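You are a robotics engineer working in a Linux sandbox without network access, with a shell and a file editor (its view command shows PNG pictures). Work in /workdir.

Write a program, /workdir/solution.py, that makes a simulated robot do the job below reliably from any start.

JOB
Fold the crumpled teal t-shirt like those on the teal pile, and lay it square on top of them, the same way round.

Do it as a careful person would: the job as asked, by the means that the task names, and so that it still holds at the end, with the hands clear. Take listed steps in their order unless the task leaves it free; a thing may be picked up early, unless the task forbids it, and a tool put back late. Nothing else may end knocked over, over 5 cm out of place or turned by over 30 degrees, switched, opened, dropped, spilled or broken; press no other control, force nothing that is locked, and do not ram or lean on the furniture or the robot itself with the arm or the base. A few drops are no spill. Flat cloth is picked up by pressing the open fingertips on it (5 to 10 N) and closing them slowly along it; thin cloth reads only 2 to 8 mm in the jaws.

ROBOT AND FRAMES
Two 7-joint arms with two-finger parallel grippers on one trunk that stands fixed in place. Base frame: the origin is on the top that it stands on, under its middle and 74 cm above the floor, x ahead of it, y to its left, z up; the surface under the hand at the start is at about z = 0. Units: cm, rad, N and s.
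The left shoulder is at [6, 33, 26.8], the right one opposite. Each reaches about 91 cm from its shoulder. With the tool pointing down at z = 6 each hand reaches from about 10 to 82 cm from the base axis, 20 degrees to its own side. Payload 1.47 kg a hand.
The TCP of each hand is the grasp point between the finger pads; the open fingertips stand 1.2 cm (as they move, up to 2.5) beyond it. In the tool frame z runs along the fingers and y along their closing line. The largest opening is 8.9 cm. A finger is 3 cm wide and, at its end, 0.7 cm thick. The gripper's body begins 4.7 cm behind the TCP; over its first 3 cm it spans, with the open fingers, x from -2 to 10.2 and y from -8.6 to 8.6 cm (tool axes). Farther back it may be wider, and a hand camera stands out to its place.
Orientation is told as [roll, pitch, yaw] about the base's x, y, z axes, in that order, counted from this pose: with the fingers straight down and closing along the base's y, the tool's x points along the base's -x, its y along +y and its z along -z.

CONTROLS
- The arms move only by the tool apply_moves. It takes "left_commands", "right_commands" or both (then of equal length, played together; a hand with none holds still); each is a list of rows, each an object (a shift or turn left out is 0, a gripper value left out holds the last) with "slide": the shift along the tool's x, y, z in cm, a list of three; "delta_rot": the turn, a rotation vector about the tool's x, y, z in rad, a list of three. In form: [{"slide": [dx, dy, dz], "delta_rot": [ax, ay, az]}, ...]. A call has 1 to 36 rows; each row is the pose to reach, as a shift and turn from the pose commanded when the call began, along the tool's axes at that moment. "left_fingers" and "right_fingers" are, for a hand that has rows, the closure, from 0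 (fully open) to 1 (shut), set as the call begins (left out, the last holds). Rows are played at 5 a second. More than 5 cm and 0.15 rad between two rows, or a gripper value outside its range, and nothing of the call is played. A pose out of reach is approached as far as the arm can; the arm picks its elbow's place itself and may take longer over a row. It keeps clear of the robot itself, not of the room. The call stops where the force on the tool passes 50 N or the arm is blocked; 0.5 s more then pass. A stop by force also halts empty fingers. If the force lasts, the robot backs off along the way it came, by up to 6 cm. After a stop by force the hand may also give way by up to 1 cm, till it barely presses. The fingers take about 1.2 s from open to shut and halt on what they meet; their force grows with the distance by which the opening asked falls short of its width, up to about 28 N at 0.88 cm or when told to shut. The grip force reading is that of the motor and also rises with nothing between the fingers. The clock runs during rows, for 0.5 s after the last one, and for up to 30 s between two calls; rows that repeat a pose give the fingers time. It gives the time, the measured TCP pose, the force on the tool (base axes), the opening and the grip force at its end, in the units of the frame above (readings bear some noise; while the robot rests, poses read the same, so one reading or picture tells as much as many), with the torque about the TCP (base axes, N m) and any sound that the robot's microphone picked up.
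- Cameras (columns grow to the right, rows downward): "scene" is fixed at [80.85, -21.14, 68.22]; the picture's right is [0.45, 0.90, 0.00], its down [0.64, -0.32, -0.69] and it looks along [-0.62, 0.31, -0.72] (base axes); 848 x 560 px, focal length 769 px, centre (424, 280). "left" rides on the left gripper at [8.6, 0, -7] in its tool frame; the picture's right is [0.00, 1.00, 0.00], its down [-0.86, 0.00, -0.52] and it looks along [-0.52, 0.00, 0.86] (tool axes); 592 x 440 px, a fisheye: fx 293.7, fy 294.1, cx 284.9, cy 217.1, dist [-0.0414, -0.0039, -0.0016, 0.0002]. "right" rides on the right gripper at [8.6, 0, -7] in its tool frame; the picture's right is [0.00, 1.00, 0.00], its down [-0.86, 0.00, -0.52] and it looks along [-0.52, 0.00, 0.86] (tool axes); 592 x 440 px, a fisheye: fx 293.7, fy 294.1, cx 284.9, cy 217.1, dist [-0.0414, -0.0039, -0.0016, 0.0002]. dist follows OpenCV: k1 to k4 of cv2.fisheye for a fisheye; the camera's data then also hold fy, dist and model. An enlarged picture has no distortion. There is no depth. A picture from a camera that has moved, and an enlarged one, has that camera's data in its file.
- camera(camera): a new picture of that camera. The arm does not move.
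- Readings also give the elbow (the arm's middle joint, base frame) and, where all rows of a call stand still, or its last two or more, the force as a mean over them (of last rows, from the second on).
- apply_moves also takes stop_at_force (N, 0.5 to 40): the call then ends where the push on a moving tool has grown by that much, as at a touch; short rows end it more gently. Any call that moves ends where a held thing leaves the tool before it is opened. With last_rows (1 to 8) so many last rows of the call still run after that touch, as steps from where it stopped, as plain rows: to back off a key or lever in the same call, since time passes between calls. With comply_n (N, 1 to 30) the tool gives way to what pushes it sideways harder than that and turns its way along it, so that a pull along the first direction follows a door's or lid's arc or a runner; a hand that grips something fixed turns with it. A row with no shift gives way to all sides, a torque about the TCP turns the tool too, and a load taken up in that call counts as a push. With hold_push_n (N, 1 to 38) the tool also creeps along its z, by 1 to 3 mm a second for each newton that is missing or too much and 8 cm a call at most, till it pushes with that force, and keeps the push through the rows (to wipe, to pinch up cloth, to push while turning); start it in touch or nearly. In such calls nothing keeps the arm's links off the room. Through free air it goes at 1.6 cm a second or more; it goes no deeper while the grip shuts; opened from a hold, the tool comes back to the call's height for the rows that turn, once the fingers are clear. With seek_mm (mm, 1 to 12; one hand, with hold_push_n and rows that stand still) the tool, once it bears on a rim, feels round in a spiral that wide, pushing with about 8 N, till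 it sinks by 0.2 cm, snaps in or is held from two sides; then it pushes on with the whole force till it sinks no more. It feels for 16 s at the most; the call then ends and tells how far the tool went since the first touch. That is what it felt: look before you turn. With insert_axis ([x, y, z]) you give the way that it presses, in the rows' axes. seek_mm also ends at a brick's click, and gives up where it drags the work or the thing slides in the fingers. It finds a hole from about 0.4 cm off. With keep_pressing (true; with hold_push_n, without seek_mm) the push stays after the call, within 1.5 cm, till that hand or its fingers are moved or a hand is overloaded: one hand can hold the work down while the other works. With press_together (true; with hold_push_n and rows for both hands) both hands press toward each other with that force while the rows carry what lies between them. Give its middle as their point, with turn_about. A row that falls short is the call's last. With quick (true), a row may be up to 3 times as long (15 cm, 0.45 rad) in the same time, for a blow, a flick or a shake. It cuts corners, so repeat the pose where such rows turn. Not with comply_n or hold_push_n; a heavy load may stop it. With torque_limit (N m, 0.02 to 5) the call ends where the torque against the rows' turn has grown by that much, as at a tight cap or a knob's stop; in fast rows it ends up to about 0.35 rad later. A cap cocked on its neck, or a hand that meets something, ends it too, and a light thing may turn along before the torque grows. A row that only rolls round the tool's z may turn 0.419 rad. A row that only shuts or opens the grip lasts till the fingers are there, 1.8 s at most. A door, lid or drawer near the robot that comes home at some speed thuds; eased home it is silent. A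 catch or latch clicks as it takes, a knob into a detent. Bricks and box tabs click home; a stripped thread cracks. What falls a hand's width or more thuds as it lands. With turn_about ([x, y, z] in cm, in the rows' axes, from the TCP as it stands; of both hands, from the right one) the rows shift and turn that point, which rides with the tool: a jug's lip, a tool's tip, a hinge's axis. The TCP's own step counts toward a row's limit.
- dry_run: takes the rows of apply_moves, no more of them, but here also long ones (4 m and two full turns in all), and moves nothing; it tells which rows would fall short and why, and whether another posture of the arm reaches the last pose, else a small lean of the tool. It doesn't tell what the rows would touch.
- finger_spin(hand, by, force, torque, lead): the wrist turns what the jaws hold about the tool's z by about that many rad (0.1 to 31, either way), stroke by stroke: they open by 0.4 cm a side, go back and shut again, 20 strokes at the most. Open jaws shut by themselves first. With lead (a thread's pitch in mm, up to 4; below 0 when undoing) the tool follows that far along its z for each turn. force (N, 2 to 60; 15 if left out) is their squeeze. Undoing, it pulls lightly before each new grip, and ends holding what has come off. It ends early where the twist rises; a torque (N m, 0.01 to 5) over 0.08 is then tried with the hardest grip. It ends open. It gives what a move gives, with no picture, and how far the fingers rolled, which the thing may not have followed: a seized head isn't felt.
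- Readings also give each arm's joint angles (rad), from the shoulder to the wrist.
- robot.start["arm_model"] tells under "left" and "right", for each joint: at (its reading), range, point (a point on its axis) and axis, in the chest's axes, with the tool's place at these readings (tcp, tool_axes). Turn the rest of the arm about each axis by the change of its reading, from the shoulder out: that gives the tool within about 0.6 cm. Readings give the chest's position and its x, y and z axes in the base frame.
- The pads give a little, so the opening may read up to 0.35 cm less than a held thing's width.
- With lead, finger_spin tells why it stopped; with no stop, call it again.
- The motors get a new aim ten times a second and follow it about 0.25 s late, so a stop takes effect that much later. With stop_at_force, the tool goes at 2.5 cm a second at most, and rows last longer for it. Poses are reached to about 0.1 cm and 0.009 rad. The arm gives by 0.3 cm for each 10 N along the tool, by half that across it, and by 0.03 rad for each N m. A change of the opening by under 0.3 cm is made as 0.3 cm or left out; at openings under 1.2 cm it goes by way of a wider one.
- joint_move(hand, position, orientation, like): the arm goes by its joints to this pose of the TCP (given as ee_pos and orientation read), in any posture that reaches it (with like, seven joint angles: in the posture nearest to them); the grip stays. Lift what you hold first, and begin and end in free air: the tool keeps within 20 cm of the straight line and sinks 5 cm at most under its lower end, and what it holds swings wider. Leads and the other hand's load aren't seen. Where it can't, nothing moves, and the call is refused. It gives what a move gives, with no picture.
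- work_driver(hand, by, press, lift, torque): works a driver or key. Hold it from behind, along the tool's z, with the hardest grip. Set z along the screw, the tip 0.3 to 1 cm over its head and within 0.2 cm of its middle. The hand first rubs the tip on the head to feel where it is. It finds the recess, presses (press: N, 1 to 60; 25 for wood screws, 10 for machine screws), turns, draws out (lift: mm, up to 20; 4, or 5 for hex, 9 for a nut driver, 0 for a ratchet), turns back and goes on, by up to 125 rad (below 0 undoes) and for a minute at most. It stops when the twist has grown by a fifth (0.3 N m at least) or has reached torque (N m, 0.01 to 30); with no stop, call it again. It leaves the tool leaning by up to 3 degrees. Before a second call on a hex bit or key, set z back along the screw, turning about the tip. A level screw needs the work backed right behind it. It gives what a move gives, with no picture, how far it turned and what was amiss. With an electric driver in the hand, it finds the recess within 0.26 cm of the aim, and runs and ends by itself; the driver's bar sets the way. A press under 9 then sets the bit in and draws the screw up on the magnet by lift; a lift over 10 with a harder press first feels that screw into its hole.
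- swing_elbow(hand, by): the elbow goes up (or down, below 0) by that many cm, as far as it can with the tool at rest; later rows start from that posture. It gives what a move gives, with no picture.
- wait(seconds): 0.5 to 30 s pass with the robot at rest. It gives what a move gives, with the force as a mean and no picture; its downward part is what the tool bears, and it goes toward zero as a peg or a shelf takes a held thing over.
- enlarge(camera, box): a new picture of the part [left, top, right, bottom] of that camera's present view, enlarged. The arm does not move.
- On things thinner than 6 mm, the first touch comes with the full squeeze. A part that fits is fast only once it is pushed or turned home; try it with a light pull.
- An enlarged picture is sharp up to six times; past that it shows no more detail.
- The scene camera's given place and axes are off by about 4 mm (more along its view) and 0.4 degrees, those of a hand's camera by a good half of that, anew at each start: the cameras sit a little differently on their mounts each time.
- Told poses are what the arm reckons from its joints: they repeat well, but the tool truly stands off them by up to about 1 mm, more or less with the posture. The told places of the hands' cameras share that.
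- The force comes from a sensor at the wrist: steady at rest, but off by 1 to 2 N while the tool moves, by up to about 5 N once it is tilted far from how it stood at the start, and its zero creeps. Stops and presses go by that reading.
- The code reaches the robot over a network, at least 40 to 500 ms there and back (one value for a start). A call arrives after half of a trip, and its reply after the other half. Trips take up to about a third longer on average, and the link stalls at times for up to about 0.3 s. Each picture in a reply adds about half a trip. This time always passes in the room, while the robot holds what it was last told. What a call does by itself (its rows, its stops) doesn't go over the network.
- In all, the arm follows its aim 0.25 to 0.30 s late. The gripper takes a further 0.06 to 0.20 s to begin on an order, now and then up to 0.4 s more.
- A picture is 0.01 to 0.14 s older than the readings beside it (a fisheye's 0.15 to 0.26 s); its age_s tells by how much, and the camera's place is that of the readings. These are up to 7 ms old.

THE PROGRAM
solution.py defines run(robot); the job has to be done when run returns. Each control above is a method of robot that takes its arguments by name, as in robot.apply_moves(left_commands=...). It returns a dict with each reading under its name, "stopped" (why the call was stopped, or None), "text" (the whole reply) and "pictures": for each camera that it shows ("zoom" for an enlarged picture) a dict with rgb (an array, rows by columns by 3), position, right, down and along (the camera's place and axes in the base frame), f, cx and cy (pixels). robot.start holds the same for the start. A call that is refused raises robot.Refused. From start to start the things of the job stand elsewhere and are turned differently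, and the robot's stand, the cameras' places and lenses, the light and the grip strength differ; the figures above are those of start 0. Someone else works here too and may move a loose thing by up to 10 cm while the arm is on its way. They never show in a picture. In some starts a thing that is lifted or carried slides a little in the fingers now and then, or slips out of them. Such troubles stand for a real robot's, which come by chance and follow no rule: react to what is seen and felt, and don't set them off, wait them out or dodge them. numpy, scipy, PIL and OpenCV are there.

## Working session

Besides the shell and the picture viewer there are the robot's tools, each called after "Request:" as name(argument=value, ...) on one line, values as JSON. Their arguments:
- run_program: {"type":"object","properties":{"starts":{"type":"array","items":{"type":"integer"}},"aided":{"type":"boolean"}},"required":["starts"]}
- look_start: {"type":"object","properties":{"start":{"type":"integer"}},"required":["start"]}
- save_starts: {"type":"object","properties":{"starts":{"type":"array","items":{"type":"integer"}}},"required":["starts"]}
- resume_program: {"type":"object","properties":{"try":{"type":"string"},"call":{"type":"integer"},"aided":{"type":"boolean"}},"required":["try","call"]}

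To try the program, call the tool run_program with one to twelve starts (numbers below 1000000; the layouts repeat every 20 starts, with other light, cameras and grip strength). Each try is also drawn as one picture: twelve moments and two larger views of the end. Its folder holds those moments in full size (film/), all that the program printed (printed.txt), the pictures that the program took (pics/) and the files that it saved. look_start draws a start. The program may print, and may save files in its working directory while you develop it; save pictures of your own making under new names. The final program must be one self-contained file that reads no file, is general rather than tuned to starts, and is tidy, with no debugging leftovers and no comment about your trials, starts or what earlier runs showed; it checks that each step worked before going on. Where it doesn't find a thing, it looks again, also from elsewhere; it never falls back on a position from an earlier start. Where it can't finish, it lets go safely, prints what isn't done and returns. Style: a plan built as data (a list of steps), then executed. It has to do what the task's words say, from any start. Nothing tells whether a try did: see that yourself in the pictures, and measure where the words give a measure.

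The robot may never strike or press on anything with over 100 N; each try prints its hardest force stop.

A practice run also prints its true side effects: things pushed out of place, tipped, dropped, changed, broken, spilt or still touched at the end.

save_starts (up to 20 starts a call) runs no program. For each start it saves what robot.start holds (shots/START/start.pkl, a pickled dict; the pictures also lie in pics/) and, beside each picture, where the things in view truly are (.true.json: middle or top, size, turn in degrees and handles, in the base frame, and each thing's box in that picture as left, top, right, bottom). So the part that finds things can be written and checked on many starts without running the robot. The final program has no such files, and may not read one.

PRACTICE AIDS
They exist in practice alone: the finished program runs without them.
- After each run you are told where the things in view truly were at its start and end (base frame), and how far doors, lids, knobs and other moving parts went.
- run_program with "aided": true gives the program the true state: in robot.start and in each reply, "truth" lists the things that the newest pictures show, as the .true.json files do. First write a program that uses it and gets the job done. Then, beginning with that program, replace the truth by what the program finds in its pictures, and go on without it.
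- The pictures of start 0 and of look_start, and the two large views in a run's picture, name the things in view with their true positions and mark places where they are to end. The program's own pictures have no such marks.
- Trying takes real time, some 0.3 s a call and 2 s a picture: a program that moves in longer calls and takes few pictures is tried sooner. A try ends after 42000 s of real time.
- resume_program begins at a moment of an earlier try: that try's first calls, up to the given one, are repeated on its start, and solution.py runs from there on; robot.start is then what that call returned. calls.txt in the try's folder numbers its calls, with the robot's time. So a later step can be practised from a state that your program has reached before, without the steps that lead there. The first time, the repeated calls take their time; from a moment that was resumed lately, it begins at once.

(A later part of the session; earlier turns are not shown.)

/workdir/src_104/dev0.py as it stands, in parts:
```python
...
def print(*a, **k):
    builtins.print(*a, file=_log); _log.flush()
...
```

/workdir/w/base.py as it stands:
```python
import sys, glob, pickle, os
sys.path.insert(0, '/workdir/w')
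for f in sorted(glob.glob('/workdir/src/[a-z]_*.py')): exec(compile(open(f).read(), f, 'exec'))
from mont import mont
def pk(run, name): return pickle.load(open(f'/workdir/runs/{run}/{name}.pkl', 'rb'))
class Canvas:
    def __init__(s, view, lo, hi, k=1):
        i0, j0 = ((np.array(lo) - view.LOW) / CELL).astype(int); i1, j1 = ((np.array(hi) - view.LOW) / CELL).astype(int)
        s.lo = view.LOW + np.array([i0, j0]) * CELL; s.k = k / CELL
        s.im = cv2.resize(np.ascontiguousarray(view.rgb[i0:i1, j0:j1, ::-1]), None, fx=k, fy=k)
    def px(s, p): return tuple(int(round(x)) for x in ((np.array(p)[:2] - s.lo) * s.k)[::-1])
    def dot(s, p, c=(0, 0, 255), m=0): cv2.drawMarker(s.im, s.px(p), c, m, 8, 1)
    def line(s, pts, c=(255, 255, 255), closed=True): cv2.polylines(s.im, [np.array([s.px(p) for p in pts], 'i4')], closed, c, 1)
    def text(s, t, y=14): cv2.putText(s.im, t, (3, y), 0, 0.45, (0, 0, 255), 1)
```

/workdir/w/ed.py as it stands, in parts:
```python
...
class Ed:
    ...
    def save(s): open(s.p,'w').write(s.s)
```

```bash
cd /workdir; grep -E '^#(63|66|67|68|69|84|85|86) ' runs/104_start375/log.txt | cut -c150-600; sed -n 60,72p runs/104_start375/calls.txt | cut -c1-300; cat > w/wk.py <<'E'
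import sys,re,glob
for f in sorted(sum((glob.glob(f'runs/{p}_start*/log.txt') for p in ['08[2-9]','09[0-2]','10[3-9]','11*']),[])):
    st=None
    for l in open(f):
        if l.startswith('=='): st=l.split()[1]
        m=re.findall(r' w([\d.]+) g(\d+)',l)
        if l.startswith('#') and len(m)==2:
            for h,(w,g) in zip('LR',m):
                if 0.02<float(w)<1.0 and int(g)<15: print(f[5:17],st,l.split()[0],h,w,g, l[200:300].strip()[-70:])
E
python3 w/wk.py
```

```text
.0,0.2,-0.5 w4.44 g0 j0.4,-0.7,-0.8,2.9,-0.5,1.0,-1.5 e-7,-42,52
0.2,1.0,3.7 w4.48 g0 j0.4,-0.4,-0.9,3.0,-0.5,0.7,-1.5 e-0,-41,55
F0.4,0.4,3.5 w0.12 g1 j0.5,-0.4,-0.9,3.0,-0.5,0.7,-1.5 e0,-40,55
F0.4,0.5,3.4 w0.12 g1 j0.5,-0.4,-0.9,3.0,-0.5,0.7,-1.5 e0,-40,55
,0.0,-0.3 w0.08 g0 j0.7,0.3,-0.8,2.4,0.2,1.0,-1.9 e17,-28,54
,0.2,1.1 w0.2 g27 j0.5,-0.4,-0.8,3.0,-0.4,0.8,-1.4 e1,-40,55
,0.1,1.1 w0.2 g29 j0.5,-0.4,-0.8,3.0,-0.4,0.8,-1.4 e1,-40,55
1,0.2,-0.1 w0.2 g28 j0.7,0.2,-0.7,2.4,0.2,1.0,-1.8 e17,-29,54
60 109.2 s apply_moves
61 109.5 s camera
62 109.9 s camera
63 112.8 s apply_moves
64 113.1 s camera
65 113.6 s camera
66 116.5 s apply_moves
67 119.0 s apply_moves
68 120.4 s apply_moves
69 123.2 s apply_moves
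70 124.8 s apply_moves
71 126.2 s apply_moves
72 128.4 s apply_moves
082_start262 fold_near_side #68 L 0.4 7 1.6 e-1,-40,55
082_start262 fold_near_side #69 L 0.4 6 1.6 e-1,-40,55
082_start262 fold_near_side #70 L 0.36 6 2.0 e19,-28,53
082_start263 fold_near_side #67 R 0.37 4 .6 e-1,-40,55
082_start263 fold_near_side #68 R 0.37 3 .6 e-1,-40,55
082_start263 fold_near_side #69 R 0.33 3 e15,-32,55
082_start263 bring_hem_nearer #91 L 0.63 14 e21,-19,49
082_start263 fold_up_hem #108 L 0.52 12 4 e22,-30,52
082_start264 fold_near_side #71 L 0.44 8 9 e2,-32,56
082_start264 fold_near_side #71 R 0.23 7 9 e2,-32,56
082_start264 fold_near_side #72 L 0.44 8 9 e2,-32,56
082_start264 fold_near_side #72 R 0.23 7 9 e2,-32,56
082_start264 fold_near_side #73 L 0.39 7 18,-35,54
082_start264 fold_near_side #73 R 0.23 7 18,-35,54
082_start266 fold_near_side #66 R 0.36 3 ,-1.6 e-1,-40,55
082_start266 fold_near_side #67 R 0.36 4 ,-1.6 e-1,-40,55
082_start266 fold_up_hem #109 L 0.29 7 3 e22,-30,52
082_start266 fold_up_hem #110 L 0.29 7 3 e22,-30,52
082_start266 fold_up_hem #111 L 0.29 6 5,-14,38
082_start267 fold_near_side #69 L 0.4 9 0 e-1,-36,56
082_start267 fold_near_side #70 L 0.4 9 0 e-1,-36,56
082_start267 fold_near_side #71 L 0.4 9 ,-34,53
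082_start268 fold_near_side #68 L 0.44 6 -1.6 e-1,-39,55
082_start268 fold_near_side #68 R 0.28 2 -1.6 e-1,-39,55
082_start268 fold_near_side #69 L 0.44 6 -1.6 e-1,-39,55
082_start268 fold_near_side #70 L 0.44 7 e17,-31,54
082_start268 fold_up_hem #109 L 0.6 6 e23,-30,51
082_start268 fold_up_hem #110 L 0.6 7 e23,-30,51
082_start269 fold_near_side #72 L 0.49 8 5 e-1,-40,55
082_start269 fold_near_side #73 L 0.49 8 .5 e-1,-40,55
082_start269 fold_near_side #74 L 0.43 7 8 e17,-30,54
082_start269 bring_hem_nearer #105 L 0.32 7 .5 e23,-21,48
082_start269 bring_hem_nearer #105 R 0.49 11 .5 e23,-21,48
082_start270 fold_near_side #68 L 0.49 13 1.5 e1,-40,55
082_start270 fold_near_side #68 R 0.49 8 1.5 e1,-40,55
082_start270 bring_hem_nearer #91 L 0.65 12 1.7 e24,-22,48
082_start270 bring_hem_nearer #92 L 0.65 12 .7 e23,-22,48
082_start270 bring_hem_nearer #93 L 0.61 11 e21,-18,48
082_start271 fold_near_side #66 L 0.35 11 -1.6 e-0,-38,56
082_start271 fold_near_side #66 R 0.43 9 -1.6 e-0,-38,56
082_start271 fold_near_side #67 R 0.43 9 -1.6 e-0,-38,56
082_start271 fold_near_side #68 R 0.39 7 8 e16,-32,55
082_start273 fold_near_side #66 L 0.49 10 1.5 e-0,-39,55
082_start273 fold_near_side #77 R 0.27 4 -1.6 e-0,-39,55
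082_start273 fold_near_side #78 R 0.27 4 -1.6 e-0,-39,55
082_start273 fold_near_side #79 R 0.27 4 e17,-31,55
082_start273 lay_down_packet #133 R 0.81 14 0.0,2.7 e18,-7,34
082_start273 draw_shoulders #150 L 0.57 10 4 e15,-6,35
086_start272 fold_near_side #67 L 0.4 8 e-0,-39,55
086_start272 fold_near_side #68 L 0.4 8 .6 e-0,-39,55
086_start272 fold_near_side #69 L 0.4 8 e17,-31,54
086_start275 fold_near_side #67 L 0.35 9 ,-1.6 e-2,-40,55
086_start275 fold_near_side #68 L 0.35 9 7,-1.6 e-2,-40,55
086_start275 fold_near_side #69 L 0.35 9 9 e16,-30,54
086_start276 fold_near_side #95 L 0.39 7 -1.5 e-1,-41,55
086_start276 fold_near_side #96 L 0.39 7 ,-1.5 e-1,-41,55
086_start276 fold_near_side #97 L 0.39 7 e17,-28,54
086_start278 fold_near_side #69 L 0.36 13 -1.5 e1,-39,56
086_start278 bring_hem_nearer #94 L 0.6 14 20,-19,49
086_start280 fold_near_side #66 L 0.44 4 1.6 e0,-39,55
086_start280 fold_near_side #67 L 0.44 3 -1.6 e0,-39,55
086_start280 fold_near_side #68 L 0.44 4 e17,-30,54
086_start281 fold_near_side #69 L 0.43 14 4 e3,-33,56
086_start281 draw_shoulders #145 R 0.6 12 6 e4,-12,48
086_start283 take_far_side #51 R 0.55 8 .0 e26,-25,48
086_start284 fold_near_side #68 L 0.44 11 -1.6 e0,-39,55
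086_start284 fold_up_hem #109 L 0.4 7 e22,-30,52
086_start284 fold_up_hem #110 L 0.4 7 e22,-30,52
086_start284 fold_up_hem #111 L 0.35 6 e25,-13,38
086_start284 draw_shoulders #140 R 0.55 5 e13,-5,33
086_start284 draw_shoulders #141 R 0.55 6 e13,-5,33
086_start289 fold_near_side #69 L 0.38 9 ,-1.6 e-1,-40,55
086_start289 fold_near_side #70 L 0.38 9 ,-1.6 e-1,-40,55
086_start289 fold_near_side #71 L 0.38 9 e18,-29,54
088_start290 fold_near_side #82 L 0.39 5 1.5 e-1,-42,54
088_start290 fold_near_side #82 R 0.31 14 1.5 e-1,-42,54
088_start290 fold_near_side #83 L 0.39 6 -1.5 e-1,-42,54
088_start290 fold_near_side #84 L 0.39 6 .9 e19,-27,53
088_start290 bring_hem_nearer #105 R 0.59 5 7 e23,-20,48
088_start290 bring_hem_nearer #106 R 0.59 5 7 e23,-20,48
088_start290 bring_hem_nearer #107 R 0.56 4 e20,-17,48
088_start291 fold_near_side #68 L 0.4 7 .6 e-2,-40,55
088_start291 fold_near_side #69 L 0.4 7 .6 e-2,-40,55
088_start291 fold_near_side #70 L 0.4 7 e17,-30,54
088_start292 fold_near_side #67 L 0.36 9 7,-1.5 e-1,-41,55
088_start292 fold_near_side #68 L 0.36 9 7,-1.5 e-1,-41,55
088_start292 fold_near_side #69 L 0.36 9 .8 e16,-30,55
088_start292 draw_shoulders #148 R 0.43 10 .7 e13,-6,38
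088_start292 draw_shoulders #149 R 0.43 10 .7 e13,-6,38
088_start292 draw_shoulders #150 R 0.43 9 2,2.7 e12,-7,40
088_start293 take_far_side #72 L 0.37 10 e26,-22,47
088_start293 take_far_side #73 L 0.37 10 0 e26,-22,47
088_start293 take_far_side #74 L 0.37 9 .0,-1.0 e-10,-50,45
088_start293 take_far_side #75 L 0.37 10 .0,-1.0 e-10,-51,45
088_start293 take_far_side #76 L 0.37 9 0,-1.1 e-10,-50,45
088_start293 take_far_side #77 L 0.37 9 0,-1.1 e-10,-51,45
088_start293 lay_again #78 L 0.37 9 .2 e31,-44,40
088_start293 fold_near_side #104 L 0.39 6 7,-1.9 e2,-33,56
088_start293 fold_near_side #105 L 0.39 6 ,-1.9 e2,-33,56
088_start293 fold_near_side #106 L 0.39 6 .7 e20,-35,53
088_start294 fold_near_side #69 L 0.53 10 1.6 e-0,-39,55
088_start294 bring_hem_nearer #92 L 0.65 8 e23,-23,49
088_start294 bring_hem_nearer #93 L 0.65 8 e23,-23,49
088_start294 bring_hem_nearer #94 L 0.6 7 e21,-19,48
088_start296 fold_near_side #68 L 0.43 5 e-1,-39,55
088_start296 fold_near_side #69 L 0.43 6 e-1,-39,55
088_start296 fold_near_side #70 L 0.4 5 8,-30,54
088_start298 take_far_side #51 R 0.52 13 26,-26,48
088_start298 fold_up_hem #109 L 0.36 8 4 e23,-30,51
088_start298 fold_up_hem #110 L 0.36 8 4 e23,-30,51
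088_start298 fold_up_hem #111 L 0.31 7 25,-13,37
088_start301 take_far_side #79 R 0.32 4 e24,-37,50
088_start301 take_far_side #80 R 0.32 4 7 e24,-37,50
088_start301 take_far_side #81 R 0.32 4 -2.0 e-12,-28,50
088_start301 take_far_side #82 R 0.32 5 -2.0 e-12,-28,50
088_start301 take_far_side #83 R 0.32 4 ,-2.0 e-12,-28,50
088_start301 take_far_side #84 R 0.32 5 9,-2.0 e-12,-28,50
088_start301 lay_again #85 R 0.32 5 e31,-37,43
088_start301 take_far_side #110 R 0.29 10 .7 e24,-37,50
088_start301 take_far_side #111 R 0.29 10 1.7 e24,-37,50
088_start301 take_far_side #112 R 0.29 10 1.9,-1.9 e-12,-28,50
088_start301 take_far_side #113 R 0.29 10 ,1.9,-1.9 e-12,-29,50
088_start301 take_far_side #114 R 0.29 10 ,1.9,-2.0 e-12,-29,50
088_start301 take_far_side #115 R 0.29 10 ,1.9,-2.0 e-12,-29,50
088_start301 lay_again #116 R 0.29 10 7 e31,-36,43
088_start301 bring_hem_nearer #148 L 0.4 4 5 e24,-36,50
088_start301 bring_hem_nearer #149 L 0.4 4 5 e24,-36,50
088_start301 bring_hem_nearer #150 L 0.4 4 .0 e25,-30,50
088_start304 fold_near_side #67 L 0.52 4 5 e1,-40,55
088_start304 fold_near_side #67 R 0.18 7 5 e1,-40,55
088_start304 fold_near_side #68 L 0.52 3 5 e1,-40,55
088_start304 fold_near_side #68 R 0.18 7 5 e1,-40,55
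088_start304 fold_near_side #69 R 0.18 7 8 e16,-30,55
088_start304 fold_up_hem #108 L 0.41 4 4 e23,-29,51
088_start304 fold_up_hem #109 L 0.41 4 4 e23,-29,51
088_start307 fold_near_side #69 L 0.32 12 -2.0 e-2,-37,55
088_start307 fold_near_side #70 L 0.32 13 -2.0 e-2,-37,55
088_start307 fold_near_side #71 L 0.29 12 1 e22,-33,52
089_start300 fold_near_side #64 L 0.36 7 1.6 e0,-38,56
089_start300 fold_near_side #65 L 0.36 7 6 e0,-38,56
089_start300 fold_near_side #66 L 0.36 7 e0,-38,56
089_start300 fold_near_side #67 L 0.36 7 .6 e-6,-39,53
089_start300 fold_near_side #69 L 0.36 7 e0,-38,55
089_start300 fold_near_side #70 L 0.36 7 .6 e0,-38,55
089_start300 fold_near_side #71 L 0.36 7 6 e0,-38,55
089_start300 fold_near_side #72 L 0.36 7 6 e-6,-39,53
089_start300 fold_near_side #74 L 0.36 7 e0,-38,55
089_start300 fold_near_side #75 L 0.36 7 .6 e0,-38,55
089_start300 fold_near_side #76 L 0.36 7 e16,-32,55
089_start300 bring_hem_nearer #97 L 0.48 4 5 e22,-25,51
089_start300 bring_hem_nearer #97 R 0.53 6 5 e22,-25,51
089_start300 bring_hem_nearer #98 L 0.48 4 e22,-25,51
089_start300 bring_hem_nearer #98 R 0.53 7 e22,-25,51
089_start300 bring_hem_nearer #99 L 0.43 3 e20,-22,51
089_start300 bring_hem_nearer #99 R 0.48 6 e20,-22,51
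089_start302 fold_near_side #67 L 0.39 10 6,-1.5 e-0,-39,55
089_start302 fold_near_side #68 L 0.39 9 1.5 e-0,-39,55
089_start302 fold_near_side #69 L 0.35 9 1.9 e17,-30,54
089_start303 bring_hem_nearer #92 L 0.52 14 1.3 e25,-33,50
089_start306 fold_near_side #67 L 0.44 6 -1.5 e-2,-42,54
089_start306 fold_near_side #68 L 0.44 6 -1.5 e-2,-42,54
089_start306 fold_near_side #69 L 0.4 4 19,-27,53
089_start308 fold_near_side #69 L 0.4 7 1.7 e-1,-39,55
089_start308 fold_near_side #70 L 0.4 7 -1.7 e-1,-39,55
089_start308 fold_near_side #71 L 0.36 8 e19,-30,54
089_start309 fold_near_side #68 L 0.48 5 7,-1.6 e-1,-40,55
089_start309 fold_near_side #69 L 0.48 6 ,-1.6 e-1,-40,55
089_start309 fold_near_side #70 L 0.45 5 .9 e17,-30,54
089_start309 bring_hem_nearer #91 L 0.51 4 7 e23,-22,49
089_start309 bring_hem_nearer #92 L 0.51 4 7 e23,-22,49
089_start309 bring_hem_nearer #93 L 0.48 3 4 e20,-19,49
089_start310 fold_near_side #67 R 0.47 8 ,-1.6 e1,-38,56
089_start312 fold_near_side #66 L 0.4 9 .7 e-0,-39,55
089_start312 fold_near_side #67 L 0.4 8 7 e-0,-39,55
089_start312 fold_near_side #68 L 0.4 8 e16,-32,55
089_start313 fold_near_side #70 L 0.27 6 1.5 e0,-41,55
089_start313 fold_near_side #71 L 0.27 6 -1.5 e0,-40,55
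089_start313 fold_near_side #72 L 0.24 6 e16,-29,54
089_start315 take_far_side #54 R 0.48 10 .9 e26,-27,48
089_start315 fold_near_side #71 L 0.36 14 ,-1.6 e-1,-40,55
089_start321 take_far_side #53 R 0.48 9 e28,-34,47
089_start321 draw_shoulders #148 R 0.32 6 e8,-12,47
089_start321 draw_shoulders #149 R 0.32 6 e8,-12,47
089_start321 draw_shoulders #150 R 0.32 6 e8,-12,47
089_start321 draw_shoulders #151 R 0.32 7 .5 e8,-12,47
089_start321 draw_shoulders #152 R 0.32 6 e8,-12,47
089_start321 draw_shoulders #153 R 0.32 6 e8,-12,47
089_start321 draw_shoulders #154 R 0.32 6 e8,-12,47
089_start321 draw_shoulders #155 R 0.32 6 e8,-12,47
089_start321 draw_shoulders #156 R 0.32 6 8,-12,47
089_start321 draw_shoulders #157 R 0.32 6 e8,-12,47
089_start321 draw_shoulders #158 R 0.32 6 .7 e6,-13,49
089_start327 fold_near_side #72 L 0.45 4 2.1 e-0,-37,56
089_start327 fold_near_side #73 L 0.45 4 2.1 e-0,-37,56
089_start327 fold_near_side #74 L 0.45 3 e21,-33,52
091_start328 fold_near_side #67 L 0.43 7 -1.7 e-0,-39,55
091_start328 fold_near_side #68 L 0.43 7 ,-1.7 e-0,-39,55
091_start328 fold_near_side #69 L 0.43 7 9 e18,-31,54
091_start328 lift_packet #117 R 0.65 14 ,2.5 e12,-13,47
091_start328 lay_down_packet #119 R 0.65 14 .1,2.8 e16,-5,26
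091_start331 fold_near_side #67 L 0.47 3 -1.6 e-1,-40,55
091_start331 fold_near_side #68 L 0.47 3 -1.6 e-1,-40,55
091_start332 fold_near_side #66 L 0.48 8 1.6 e-2,-40,54
091_start332 fold_near_side #67 L 0.48 8 1.6 e-2,-40,54
091_start332 fold_near_side #68 L 0.48 8 1.6 e-2,-40,54
091_start332 fold_near_side #69 L 0.48 8 1.6 e-9,-41,52
091_start332 fold_near_side #71 L 0.48 8 1.6 e-2,-40,55
091_start332 fold_near_side #72 L 0.48 7 1.6 e-2,-40,55
091_start332 fold_near_side #73 L 0.44 7 9 e16,-30,55
091_start332 bring_hem_nearer #94 L 0.36 11 e23,-22,49
091_start332 bring_hem_nearer #94 R 0.68 4 e23,-22,49
091_start332 bring_hem_nearer #95 L 0.36 11 e23,-22,49
091_start332 bring_hem_nearer #95 R 0.68 4 e23,-22,49
091_start332 bring_hem_nearer #96 L 0.36 10 .4 e20,-19,49
091_start333 take_far_side #51 R 0.64 14 e25,-26,48
091_start333 take_far_side #52 R 0.64 14 e25,-26,48
091_start334 fold_near_side #67 L 0.45 8 -1.6 e-2,-40,55
091_start334 fold_near_side #68 L 0.45 8 .6 e-2,-40,55
091_start334 fold_near_side #69 L 0.39 8 e18,-30,54
091_start334 bring_hem_nearer #90 R 0.6 10 6 e23,-23,49
091_start334 bring_hem_nearer #91 R 0.6 10 6 e23,-23,49
091_start336 fold_near_side #67 L 0.49 4 -1.7 e-1,-39,55
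091_start336 fold_near_side #68 L 0.49 5 -1.7 e-1,-39,55
091_start336 fold_near_side #69 L 0.43 4 e19,-30,53
091_start339 fold_near_side #66 L 0.36 12 ,-1.6 e1,-37,56
091_start339 bring_hem_nearer #89 L 0.64 11 1.5 e24,-25,49
091_start339 bring_hem_nearer #90 L 0.64 11 1.5 e24,-25,49
091_start341 bring_hem_nearer #90 R 0.55 12 .9 e25,-28,49
091_start344 fold_near_side #66 L 0.38 8 ,-1.5 e1,-40,55
091_start344 fold_near_side #67 L 0.38 7 ,-1.5 e1,-40,55
091_start344 fold_near_side #68 L 0.38 7 e17,-30,54
091_start344 fold_up_hem #107 L 0.38 10 0.3 e23,-29,51
091_start344 fold_up_hem #108 L 0.38 9 .3 e23,-29,51
091_start344 fold_up_hem #109 L 0.35 9 5 e25,-13,38
103_start360 fold_near_side #65 L 0.4 6 1.6 e-1,-40,55
103_start360 fold_near_side #66 L 0.4 6 1.6 e-1,-40,55
103_start360 fold_near_side #67 L 0.4 6 e18,-30,54
103_start360 bring_hem_nearer #88 L 0.43 12 .6 e23,-23,49
103_start361 fold_near_side #69 L 0.41 9 -1,-38,55
103_start361 fold_near_side #70 L 0.41 10 e-1,-38,55
103_start361 fold_near_side #71 L 0.36 9 1 e19,-33,54
103_start362 fold_near_side #71 L 0.4 6 e-2,-41,54
103_start362 fold_near_side #72 L 0.4 6 7 e-2,-41,54
103_start362 fold_near_side #73 L 0.4 6 ,-29,54
103_start363 fold_near_side #69 L 0.41 12 ,-2.0 e2,-32,56
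103_start364 fold_near_side #67 L 0.44 4 -1.6 e-0,-39,55
103_start364 fold_near_side #68 L 0.44 4 ,-1.6 e-0,-39,55
103_start364 fold_near_side #69 L 0.44 3 9 e19,-29,54
103_start366 fold_near_side #85 L 0.4 7 ,-1.9 e2,-32,56
103_start366 fold_near_side #86 L 0.4 7 -1.9 e2,-32,56
103_start366 fold_near_side #87 L 0.4 7 7 e16,-35,55
103_start366 bring_hem_nearer #108 R 0.4 7 e26,-32,49
103_start366 bring_hem_nearer #109 R 0.4 7 e26,-32,49
103_start366 bring_hem_nearer #110 R 0.36 7 e25,-28,49
103_start370 fold_near_side #70 L 0.4 6 -1.6 e-1,-40,55
103_start370 fold_near_side #71 L 0.4 5 -1.6 e-1,-40,55
103_start370 fold_near_side #72 L 0.4 6 e20,-28,53
103_start371 fold_near_side #65 L 0.39 9 7,-1.6 e-0,-39,55
103_start371 fold_near_side #66 L 0.39 9 ,-1.6 e-0,-39,55
103_start371 fold_near_side #67 L 0.39 9 e16,-31,55
103_start372 fold_near_side #80 L 0.39 10 ,-1.6 e-0,-39,55
103_start372 fold_near_side #81 L 0.39 11 ,-1.6 e-0,-39,55
103_start372 fold_near_side #82 L 0.39 10 .9 e19,-29,53
104_start373 fold_near_side #76 L 0.37 10 ,-1.6 e-2,-40,55
104_start374 take_far_side #51 R 0.67 10 .9 e26,-27,48
104_start374 take_far_side #52 R 0.67 10 .9 e26,-27,48
104_start374 take_far_side #53 R 0.61 9 -1.4 e-14,-44,46
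104_start374 take_far_side #54 R 0.61 9 ,-1.4 e-14,-44,47
104_start374 take_far_side #55 R 0.61 9 ,-1.4 e-13,-44,46
104_start374 take_far_side #56 R 0.61 9 0,-1.4 e-14,-44,46
104_start374 take_far_side #57 R 0.61 9 0,-1.4 e-14,-44,46
104_start374 fold_near_side #72 L 0.48 13 e-3,-41,54
104_start374 fold_near_side #73 L 0.45 13 e-3,-41,54
104_start374 fold_near_side #74 L 0.45 12 7 e-3,-41,54
104_start374 fold_near_side #75 L 0.45 13 -1.6 e-9,-41,51
104_start374 fold_near_side #77 L 0.45 13 e-2,-41,54
104_start374 fold_near_side #78 L 0.45 13 .7 e-2,-41,54
104_start374 fold_near_side #78 R 0.29 7 .7 e-2,-41,54
104_start374 fold_near_side #79 L 0.45 13 e-2,-41,54
104_start374 fold_near_side #79 R 0.29 7 e-2,-41,54
104_start374 fold_near_side #80 R 0.26 6 e18,-29,54
104_start374 gather_shoulders #129 L 0.64 10 e22,-12,40
104_start374 gather_shoulders #129 R 0.64 14 e22,-12,40
104_start374 gather_shoulders #130 L 0.64 10 e22,-12,40
104_start374 lift_packet #131 R 0.58 13 ,2.4 e14,-14,48
104_start374 lay_down_packet #132 R 0.58 13 .1,2.9 e10,-8,43
104_start374 lay_down_packet #133 R 0.58 12 0,2.7 e18,-7,35
104_start375 fold_near_side #67 L 0.4 6 1.5 e0,-40,55
104_start375 fold_near_side #67 R 0.12 1 1.5 e0,-40,55
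104_start375 fold_near_side #68 L 0.4 7 1.5 e0,-40,55
104_start375 fold_near_side #68 R 0.12 1 1.5 e0,-40,55
104_start375 fold_near_side #69 L 0.4 7 17,-28,54
104_start375 fold_near_side #69 R 0.08 0 17,-28,54
104_start375 fold_near_side #84 L 0.6 13 e1,-40,55
104_start375 fold_near_side #85 L 0.6 13 e1,-40,55
104_start376 fold_near_side #67 L 0.36 12 -1.6 e1,-38,56
104_start378 fold_near_side #67 L 0.43 6 -1.5 e1,-39,55
104_start378 fold_near_side #68 L 0.43 6 1.5 e1,-39,55
104_start378 fold_near_side #69 L 0.4 5 e16,-31,55
104_start379 take_far_side #51 R 0.48 10 e25,-27,49
104_start379 fold_near_side #69 L 0.32 8 1.6 e-0,-39,55
104_start379 fold_near_side #70 L 0.32 8 1.6 e-0,-39,55
104_start379 fold_near_side #71 L 0.32 8 e16,-31,55
104_start379 bring_hem_nearer #92 R 0.48 13 .6 e23,-23,49
104_start380 fold_near_side #68 L 0.4 8 .6 e-1,-40,55
104_start380 fold_near_side #69 L 0.36 8 -1.6 e-1,-40,55
104_start380 fold_near_side #70 L 0.36 7 1.6 e-1,-40,55
104_start380 fold_near_side #71 L 0.36 8 ,-1.6 e-8,-41,52
104_start380 fold_near_side #73 L 0.36 8 1.6 e-1,-40,55
104_start380 fold_near_side #74 L 0.36 8 1.6 e-1,-40,55
104_start380 fold_near_side #75 L 0.36 8 1.6 e-1,-40,55
104_start380 fold_near_side #76 L 0.36 7 ,-1.5 e-7,-41,52
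104_start380 fold_near_side #78 L 0.36 7 1.6 e-1,-40,55
104_start380 fold_near_side #79 L 0.36 8 -1.6 e-1,-40,55
104_start380 fold_near_side #79 R 0.32 8 -1.6 e-1,-40,55
104_start380 fold_near_side #80 L 0.36 8 -1.6 e-1,-40,55
104_start380 fold_near_side #80 R 0.32 8 -1.6 e-1,-40,55
104_start380 fold_near_side #81 L 0.36 8 8,-29,53
104_start380 fold_near_side #81 R 0.32 8 8,-29,53
104_start381 fold_near_side #83 L 0.44 7 1 e0,-36,56
104_start381 fold_near_side #84 L 0.44 8 1 e0,-36,56
104_start381 fold_near_side #85 L 0.4 6 22,-34,52
104_start382 take_far_side #55 L 0.33 6 26,-26,47
104_start382 take_far_side #56 L 0.33 6 26,-26,47
104_start382 take_far_side #57 L 0.28 6 ,-1.3 e-13,-45,46
104_start382 take_far_side #58 L 0.28 5 0,-1.3 e-13,-45,46
104_start382 take_far_side #59 L 0.28 6 0,-1.3 e-13,-46,46
104_start382 take_far_side #60 L 0.28 6 2.0,-1.3 e-13,-46,46
104_start382 take_far_side #61 L 0.28 5 2.0,-1.3 e-13,-46,46
104_start382 take_far_side #62 L 0.28 6 2.0,-1.3 e-13,-46,46
104_start382 take_far_side #63 L 0.28 6 2.0,-1.3 e-13,-46,46
104_start382 lay_again #64 L 0.33 6 0 e32,-26,40
104_start382 fold_near_side #74 L 0.35 13 ,-1.5 e-2,-42,54
104_start382 draw_shoulders #147 R 0.4 9 15,-6,35
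104_start382 draw_shoulders #148 R 0.4 8 e15,-6,35
104_start382 draw_shoulders #149 R 0.4 9 15,-6,35
104_start382 draw_shoulders #150 R 0.4 9 e15,-6,35
104_start382 draw_shoulders #151 R 0.4 8 15,-6,35
104_start382 draw_shoulders #152 R 0.4 8 e15,-6,35
104_start382 draw_shoulders #153 R 0.25 5 2.6 e10,-6,38
104_start383 fold_up_hem #116 R 0.39 9 e22,-30,51
104_start383 fold_up_hem #117 R 0.39 9 e22,-30,51
104_start383 fold_up_hem #118 R 0.39 9 25,-13,38
104_start383 gather_shoulders #124 R 0.9 10 22,-12,40
104_start384 fold_near_side #67 L 0.36 13 .5 e-1,-41,55
104_start384 fold_near_side #73 R 0.56 7 -1.5 e-1,-41,55
104_start386 fold_near_side #68 L 0.41 14 7,-1.5 e-2,-42,54
```

```bash
cd /workdir; cat w/lk.py; cat w/rp.py; grep -vE '^#' runs/104_start381/log.txt | cut -c1-260 | tail -42; cat runs/104_start381/printed.txt
```

```text
"""lk.py K[,K] runs...: top view of the K-th saved look"""
exec(open('/workdir/w/base.py').read())
from vis import grid
ims=[]; lo,hi=(8,-58),(70,32)
for r in sys.argv[2:]:
    fs=sorted(glob.glob(f'{r}/look*.pkl'))
    for k in sys.argv[1].split(','):
        try: ps=pickle.load(open(fs[int(k)],'rb'))
        except IndexError: continue
        for p in ps:
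            tl=colours(p['rgb'])[0]
            if tl.sum()>500: p['rgb']=np.clip(p['rgb']*(np.array([65,145,130])/np.median(p['rgb'][tl],0)),0,255).astype('u1')
        c=Canvas(TopView(ps,0.6),lo,hi); c.im=grid(c.im,(lo[0],hi[0]),(lo[1],hi[1]),5); c.text(os.path.basename(r)+' '+k,30); ims.append(c.im)
mont(ims,'/workdir/w/o.jpg',(6 if len(ims)>12 else 4) if len(ims)>2 else 2,(215 if len(ims)>12 else 280) if len(ims)>2 else 400)
"""rp.py runs: redraw pinches"""
import re,sys,os
for r in sys.argv[1:]:
    if not os.path.exists(f'{r}/log.txt'): continue
    log=open(f'{r}/log.txt').read()
    parts=re.findall(r'== draw_shoulders\n(.*?)(?=\n== |\Z)',log,re.S)
    if not parts: continue
    lab=re.findall(r'\nlabel \[\s*(\S+)\s+(\S+)\s*\] (\S+)',log)
    s=r[5:8]+'_'+r[-3:]+' felt %s lab '%re.findall(r'felt (\S{4})',log)[-1:]+' > '.join('%.1f,%.1f,%s'%(float(a),float(b),c) for a,b,c in lab)
    for p in parts:
        rows=[re.findall(r'(\S+),(\S+),(\S+) o\S+ F(\S+),(\S+),(\S+) w(\S+) g(\S+)',l) for l in p.split('\n') if l.startswith('#')]
        for k,h in enumerate('LR'):
            s+=' '+h
            for a,b in zip(rows,rows[1:]):
                if float(a[k][6])>2 and float(b[k][6])<2: s+=' [%s/%s w%s]'%(a[k][5],b[k][5],b[k][6])
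        s+=' |'
    print(s)
== lay_out
== find_crease
collar at [-9.51  0.07] [6.69 0.46] 15.273854218586251
== fold_far_side
== see_spread
flat Frame(origin=array([57.38, 14.47]), u=array([1.  , 0.03])) len 63.3 med 63.4 collar -13.885185850989027 -13.885185850989027 sides [[-35.0, 0.2], [-40.5, -0.1], [-44.4, -0.2], [-36.3, -0.3], [-35.6, 0.0], [-36.1, 0.2], [-22.0, 0.0]]
== take_far_side
== lay_again
== check_laid
flat Frame(origin=array([58.28, 15.46]), u=array([1.  , 0.01])) len 66.0 med 66.5 collar -12.979239778823352 -12.979239778823352 sides [[-34.7, 0.5], [-40.6, -0.0], [-43.7, -0.1], [-36.0, -0.2], [-35.7, -0.1], [-35.2, -0.2], [-34.3, 0.5]]
SAY hang it smooth: the hem is curled
== take_far_side
== lay_again
== check_laid
flat Frame(origin=array([58.89, 15.27]), u=array([1.  , 0.02])) len 67.2 med 67.9 collar -13.39562659272307 -13.39562659272307 sides [[-35.0, 0.4], [-41.3, -0.1], [-44.3, -0.3], [-36.8, 0.0], [-36.3, 0.1], [-35.9, -0.1], [-35.8, 0.2]]
== fold_near_side
near {'left': (-34.39562659272307, -8.44283328523609), 'right': (-34.47104877714129, -64.56333530475823)} width 27.41027748200848
== check_strip
flat Frame(origin=array([58.82, 15.08]), u=array([1.  , 0.01])) len 67.4 med 67.9 collar -13.920604139446612 -13.920604139446612 sides [[-27.1, -0.1], [-30.9, -0.1], [-31.8, -0.2], [-27.1, 0.1], [-26.8, 0.3], [-26.6, -0.0], [-26.1, -0.1]]
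== fold_sleeve
cuff [-33.98 -20.01] side -27.41027748200848
== check_sleeve
flat Frame(origin=array([58.87, 15.08]), u=array([1.  , 0.01])) len 67.2 med 67.8 collar -13.9730986652935 -13.9730986652935 sides [[-27.1, 0.1], [-27.2, -0.2], [-26.7, -0.1], [-26.3, 0.1], [-26.0, 0.2], [-26.5, -0.1], [-26.0, -0.2]]
== bring_hem_nearer
carry 24
== check_strip
flat Frame(origin=array([58.24, 15.07]), u=array([1.  , 0.05])) len 41.8 med 42.4 collar -13.15244311855857 -13.15244311855857 sides [[-26.8, 0.5], [-27.1, -0.2], [-27.0, -0.6], [-27.9, 0.6]]
== see_pile_again
== fold_up_hem
== gather_shoulders
== lift_packet
== lay_down_packet
== tip_collar_back
== see_packet
label [-5.68 -8.05] -1.3 abs [-5.28 -8.  ]
== follow_pile
dragged 4.6
== draw_shoulders
SAY draw it square: the fingers did not catch the cloth
label [-3.44 -8.68] -8.1 abs [ 1.56 -8.63]
== draw_shoulders
SAY Gave up: the fingers did not catch the cloth. Not done: draw it square.
hang it smooth: the hem is curled
draw it square: the fingers did not catch the cloth
Gave up: the fingers did not catch the cloth. Not done: draw it square.
```

```bash
cd /workdir; python3 w/lk.py 2,3,5,6 runs/104_start375; cp w/o.jpg w/o1.jpg; python3 -c "
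from PIL import Image
im=Image.open('runs/104_start381/film.png'); print(im.size); im.convert('RGB').resize((im.width*3//4,im.height*3//4)).save('w/o2.jpg',quality=85)"; sed -n '/== fold_up_hem/,/== follow_pile/p' runs/104_start381/log.txt | sed -E 's/ j[-0-9.,]+ e[-0-9,]+//g' | cut -c1-260
```

```text
(1280, 1000)
== fold_up_hem
#117 t=192 joint 47.6,44.7,32.0 o0.00,-0.00,1.57 F0.3,0.0,0.1 w8.89 g0 | 44.5,-46.7,38.0 o-0.00,0.34,-1.56 F-0.1,-0.1,0.2 w8.89 g0
#118 t=193 joint 47.6,44.7,32.0 o0.00,0.00,1.57 F0.4,0.1,0.1 w8.89 g0 | 44.5,-46.7,32.0 o-0.00,0.00,-1.57 F-0.4,0.1,-0.1 w8.89 g0
#119 t=196 apply 33.0,8.1,24.5 o0.00,0.00,1.62 F0.5,0.2,0.0 w4.4 g0 | 58.6,-27.1,24.5 o0.00,0.00,-1.52 F-0.1,0.1,0.0 w4.36 g0
#120 t=199 apply 35.1,-27.1,7.6 o-0.10,0.00,-3.08 F0.5,0.1,-0.2 w3.61 g0 | 58.4,-27.4,7.7 o-0.10,0.02,-2.89 F-0.3,-0.1,0.0 w3.56 g0
#123 t=202 apply 35.0,-27.1,2.8 o-0.10,0.00,-3.09 F0.2,0.1,0.7 w3.61 g0 | 58.5,-27.2,2.8 o-0.10,0.02,-2.89 F-0.2,-0.1,1.8 w3.61 g0
#124 t=204 apply 35.0,-27.1,2.9 o-0.10,-0.00,-3.09 F0.4,0.7,2.8 w0.53 g28 | 58.5,-27.3,2.9 o-0.10,0.02,-2.89 F-0.6,0.2,5.3 w0.33 g28
#125 t=209 apply 33.5,3.8,3.7 o0.00,0.01,-3.08 F0.3,-0.2,4.1 w0.48 g28 | 56.9,6.1,3.6 o0.00,0.01,-2.89 F-0.9,-0.1,4.6 w0.33 g27
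== gather_shoulders
#126 t=210 apply 33.5,4.8,4.2 o-0.18,-0.01,-3.09 F0.5,-0.5,0.8 w2.16 g0 | 56.9,6.6,4.0 o-0.17,0.03,-2.89 F-0.4,-0.7,1.6 w2.2 g0
#127 t=212 apply 33.6,5.7,4.1 o-0.18,-0.01,-3.09 F0.3,0.0,0.7 w4.49 g0 | 56.7,7.8,4.1 o-0.18,0.04,-2.89 F-1.0,-0.5,0.9 w4.44 g0
#128 t=213 apply 33.4,6.9,3.7 o-0.18,0.01,-3.09 F1.1,-0.2,1.8 w6.69 g0 | 56.7,9.0,3.8 o-0.17,0.04,-2.89 F-1.4,0.1,1.7 w6.6 g0
#129 t=215 apply 33.4,8.2,3.0 o-0.17,0.00,-3.09 F0.7,-0.6,3.7 w8.91 g0 | 56.7,10.1,3.0 o-0.17,0.03,-2.89 F-1.9,-0.7,2.9 w8.95 g1
#130 t=216 apply 33.4,8.5,1.7 o0.09,0.00,-3.08 F0.2,-0.6,5.2 w8.91 g1 | 56.6,10.6,1.8 o0.10,-0.01,-2.90 F-1.0,0.5,2.9 w8.91 g0
#131 t=219 apply 33.7,4.5,3.2 o0.10,0.01,-3.09 F2.1,-0.5,8.2 w0.92 g28 | 57.1,6.7,3.4 o0.10,-0.02,-2.89 F-0.6,-1.0,8.6 w0.99 g26
#132 t=220 apply 33.7,4.5,3.2 o0.10,0.01,-3.09 F2.0,-0.3,9.0 w0.92 g28 | 57.1,6.7,3.4 o0.10,-0.02,-2.89 F-0.6,-1.2,9.0 w0.99 g27
== lift_packet
#133 t=226 apply 42.3,43.5,39.2 o-0.19,-0.01,1.57 F0.1,-1.4,-0.7 w0.88 g26 | 41.9,19.8,38.9 o-0.26,-0.03,1.77 F0.1,0.8,-0.4 w0.84 g22
== lay_down_packet
#134 t=229 apply 51.0,46.5,37.8 o-0.40,0.00,1.57 F-0.3,-0.8,-0.4 w0.88 g26 | 50.4,22.5,37.1 o-0.67,-0.12,1.76 F0.0,0.3,0.1 w0.84 g22
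#135 t=231 apply 60.4,46.5,28.9 o-0.40,0.00,1.57 F0.0,-0.4,-0.5 w0.88 g26 | 59.9,22.6,28.1 o-0.68,-0.12,1.76 F0.2,0.3,-0.1 w0.84 g22
#136 t=234 apply 34.3,46.5,8.8 o-0.30,0.02,1.58 F1.1,-0.6,0.1 w0.88 g26 | 34.2,23.0,9.0 o-0.35,0.07,1.76 F1.3,0.4,1.1 w0.84 g22
== tip_collar_back
#137 t=236 apply 34.3,46.4,8.8 o-0.30,0.02,1.58 F0.2,0.0,0.2 w5.43 g0 | 34.1,23.1,8.9 o-0.35,0.07,1.76 F0.1,0.3,0.1 w5.48 g0
#138 t=239 apply 27.0,45.5,15.1 o0.03,0.02,1.57 F0.4,-0.4,0.1 w5.43 g0 | 26.9,24.2,15.2 o0.00,-0.01,1.77 F0.4,0.1,-0.4 w5.48 g0
== see_packet
#139 t=242 apply 27.0,45.4,15.1 o0.04,0.02,1.57 F0.1,0.0,0.0 w5.43 g0 | 38.6,-4.7,30.1 o0.00,-0.00,1.77 F-0.4,0.2,0.0 w5.48 g0
#140 t=244 apply 37.6,44.4,38.1 o0.00,0.35,1.56 F0.4,0.0,0.0 w8.84 g0 | 38.6,-4.7,30.1 o0.00,-0.00,1.77 F-0.5,0.0,0.1 w5.48 g0
#142 t=246 apply 47.7,44.5,38.0 o0.00,0.35,1.57 F0.0,-0.2,0.2 w8.84 g0 | 38.6,-4.7,30.1 o0.00,-0.00,1.77 F-0.5,0.2,0.1 w5.48 g0
label [-5.68 -8.05] -1.3 abs [-5.28 -8.  ]
== follow_pile
```

View /workdir/w/o1.jpg

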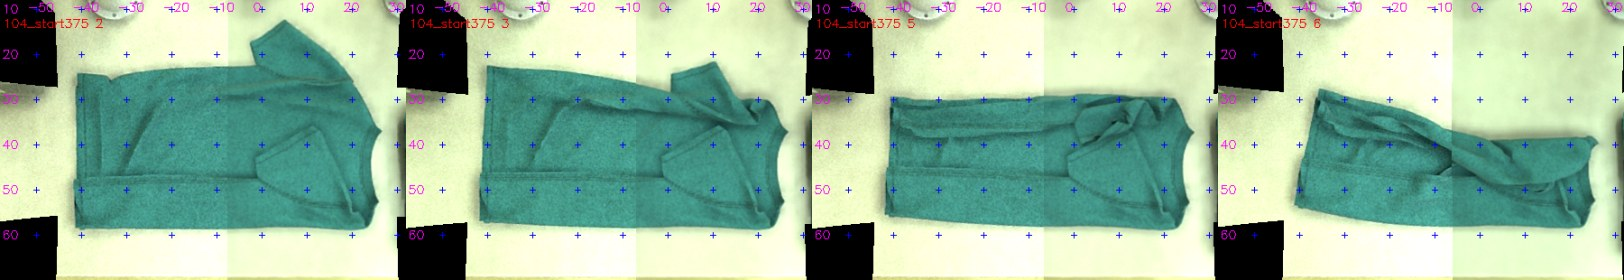

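View /workdir/w/o2.jpg

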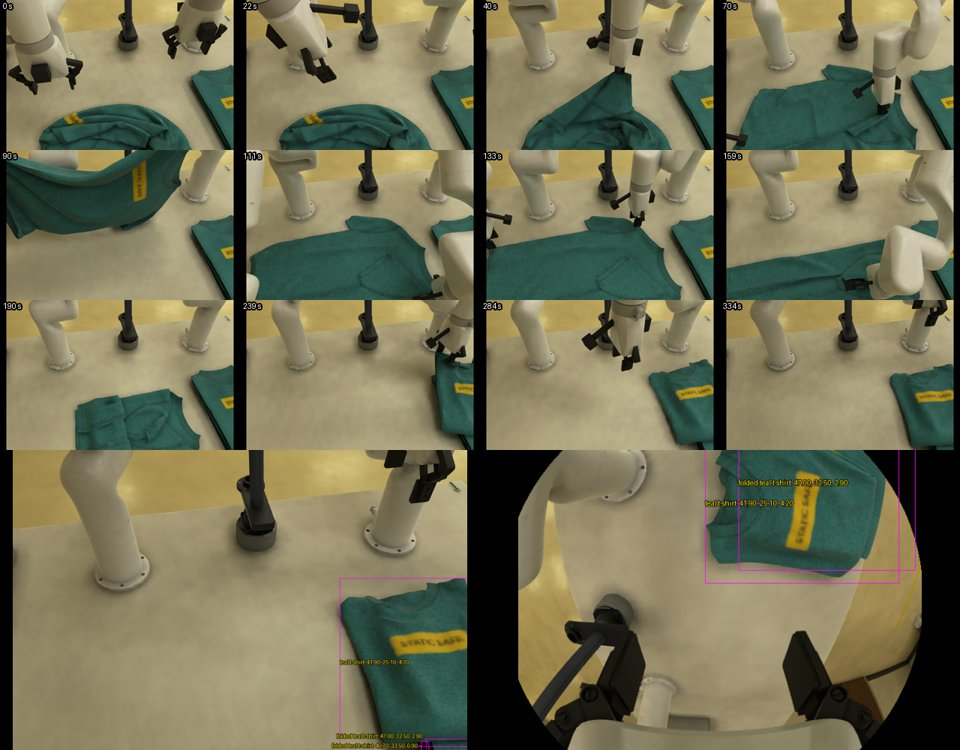

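```bash
cd /workdir; ls runs/104_start381/film runs/104_start381/pics | tail -32 | tr '\n' ' '; python3 -c "
from PIL import Image
import glob
f=sorted(glob.glob('runs/104_start381/film/*'))
a=Image.open(f[9]).convert('RGB').crop((500,100,848,560)).resize((522,690))
p=sorted(glob.glob('runs/104_start381/pics/*.png'))
b=Image.open(p[-4]).convert('RGB').resize((928,690))
o=Image.new('RGB',(522+928,690)); o.paste(a,(0,0)); o.paste(b,(522,0)); o.save('w/o.jpg',quality=85)"; python3 w/rp.py runs/104_* runs/103_* | cut -c1-330
```

```text
110_right.json 110_right.png 113_left.json 113_left.png 121_left.json 121_left.png 122_right.json 122_right.png 126_left.json 126_left.png 127_right.json 127_right.png 135_left.json 135_left.png 136_right.json 136_right.png 138_left.json 138_left.png 141_left.json 141_left.png 146_left.json 146_left.png 147_right.json 147_right.png 170_left.json 170_left.png 172_left.json 172_left.png 196_left.json 196_left.png 198_left.json 198_left.png 104_373 felt ['3.63'] lab 2.6,0.1,1.5 > 3.2,0.7,3.1 L [0.1/3.4 w0.23] R [0.9/2.9 w0.0] [0.9/3.5 w0.0] [1.0/4.3 w0.0] [1.6/3.2 w0.0] | L [-0.3/0.9 w0.21] R [-0.3/-0.2 w0.0] [-0.1/0.3 w0.0] [-0.1/0.2 w0.0] [-0.2/0.8 w0.0] |
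104_374 felt ['3.71'] lab 2.1,1.1,6.2 > -2.0,-0.3,-0.5 L [0.9/2.4 w0.16] R [0.3/-0.2 w0.0] [0.1/0.6 w0.0] [0.5/2.8 w0.26] |
104_376 felt ['3.70'] lab 2.8,0.1,-0.2 > -0.5,-0.1,-1.8 L [0.3/3.3 w0.0] [0.2/5.7 w0.2] R [0.4/2.7 w0.2] |
104_378 felt ['3.69'] lab 1.9,-0.2,0.2 > -1.2,-0.3,0.3 L [0.9/4.7 w0.25] R [1.0/3.6 w0.28] |
104_379 felt ['3.76'] lab 3.2,-0.2,0.4 > -0.7,-0.3,1.0 L [1.2/3.3 w0.24] R [0.7/1.2 w0.0] [0.5/1.6 w0.08] |
104_380 felt ['3.73'] lab 2.1,-0.3,0.1 > -1.2,-0.2,1.0 L [0.4/1.0 w0.28] R [0.4/3.5 w0.32] |
104_381 felt ['3.66'] lab -5.7,-8.1,-1.3 > -3.4,-8.7,-8.1 L [0.2/0.1 w0.0] [0.3/0.2 w0.0] [1.7/0.1 w0.0] [1.4/0.2 w0.0] R [0.0/0.0 w0.0] [0.3/0.0 w0.0] [0.2/0.1 w0.0] [-0.1/0.0 w0.0] | L [0.5/0.1 w0.0] [0.2/-0.2 w0.0] [0.6/0.0 w0.0] [0.5/-0.2 w0.0] R [0.1/0.0 w0.0] [0.1/0.2 w0.0] [0.0/-0.1 w0.0] [0.2/-0.1 w0.0] |
104_382 felt ['3.72'] lab -0.2,1.8,10.3 > -1.1,0.9,10.0 > -1.6,0.5,8.1 L [-0.1/0.0 w0.0] [0.2/0.2 w0.0] [0.4/3.4 w0.33] R [0.1/-0.1 w0.0] [-0.2/2.9 w0.4] | L [0.3/1.8 w0.2] R [0.2/1.5 w0.35] |
104_383 felt ['3.68'] lab 2.9,0.6,3.3 > 3.2,0.9,3.2 > -1.1,0.2,-4.3 L [1.0/7.9 w0.23] R [0.7/0.7 w0.0] [0.7/0.7 w0.0] [0.9/1.5 w0.0] [1.5/2.6 w0.0] | L [0.2/0.0 w0.08] R [0.3/0.4 w0.0] [0.4/1.8 w0.2] |
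104_384 felt ['3.71'] lab 2.5,-0.1,0.8 > -1.1,-0.1,1.8 L [0.5/2.1 w0.32] R [1.2/3.7 w0.36] |
104_386 felt ['3.70'] lab 1.6,-0.5,-3.9 > 0.0,-0.4,-2.7 L [0.1/3.3 w0.24] R [0.8/1.0 w0.31] |
```

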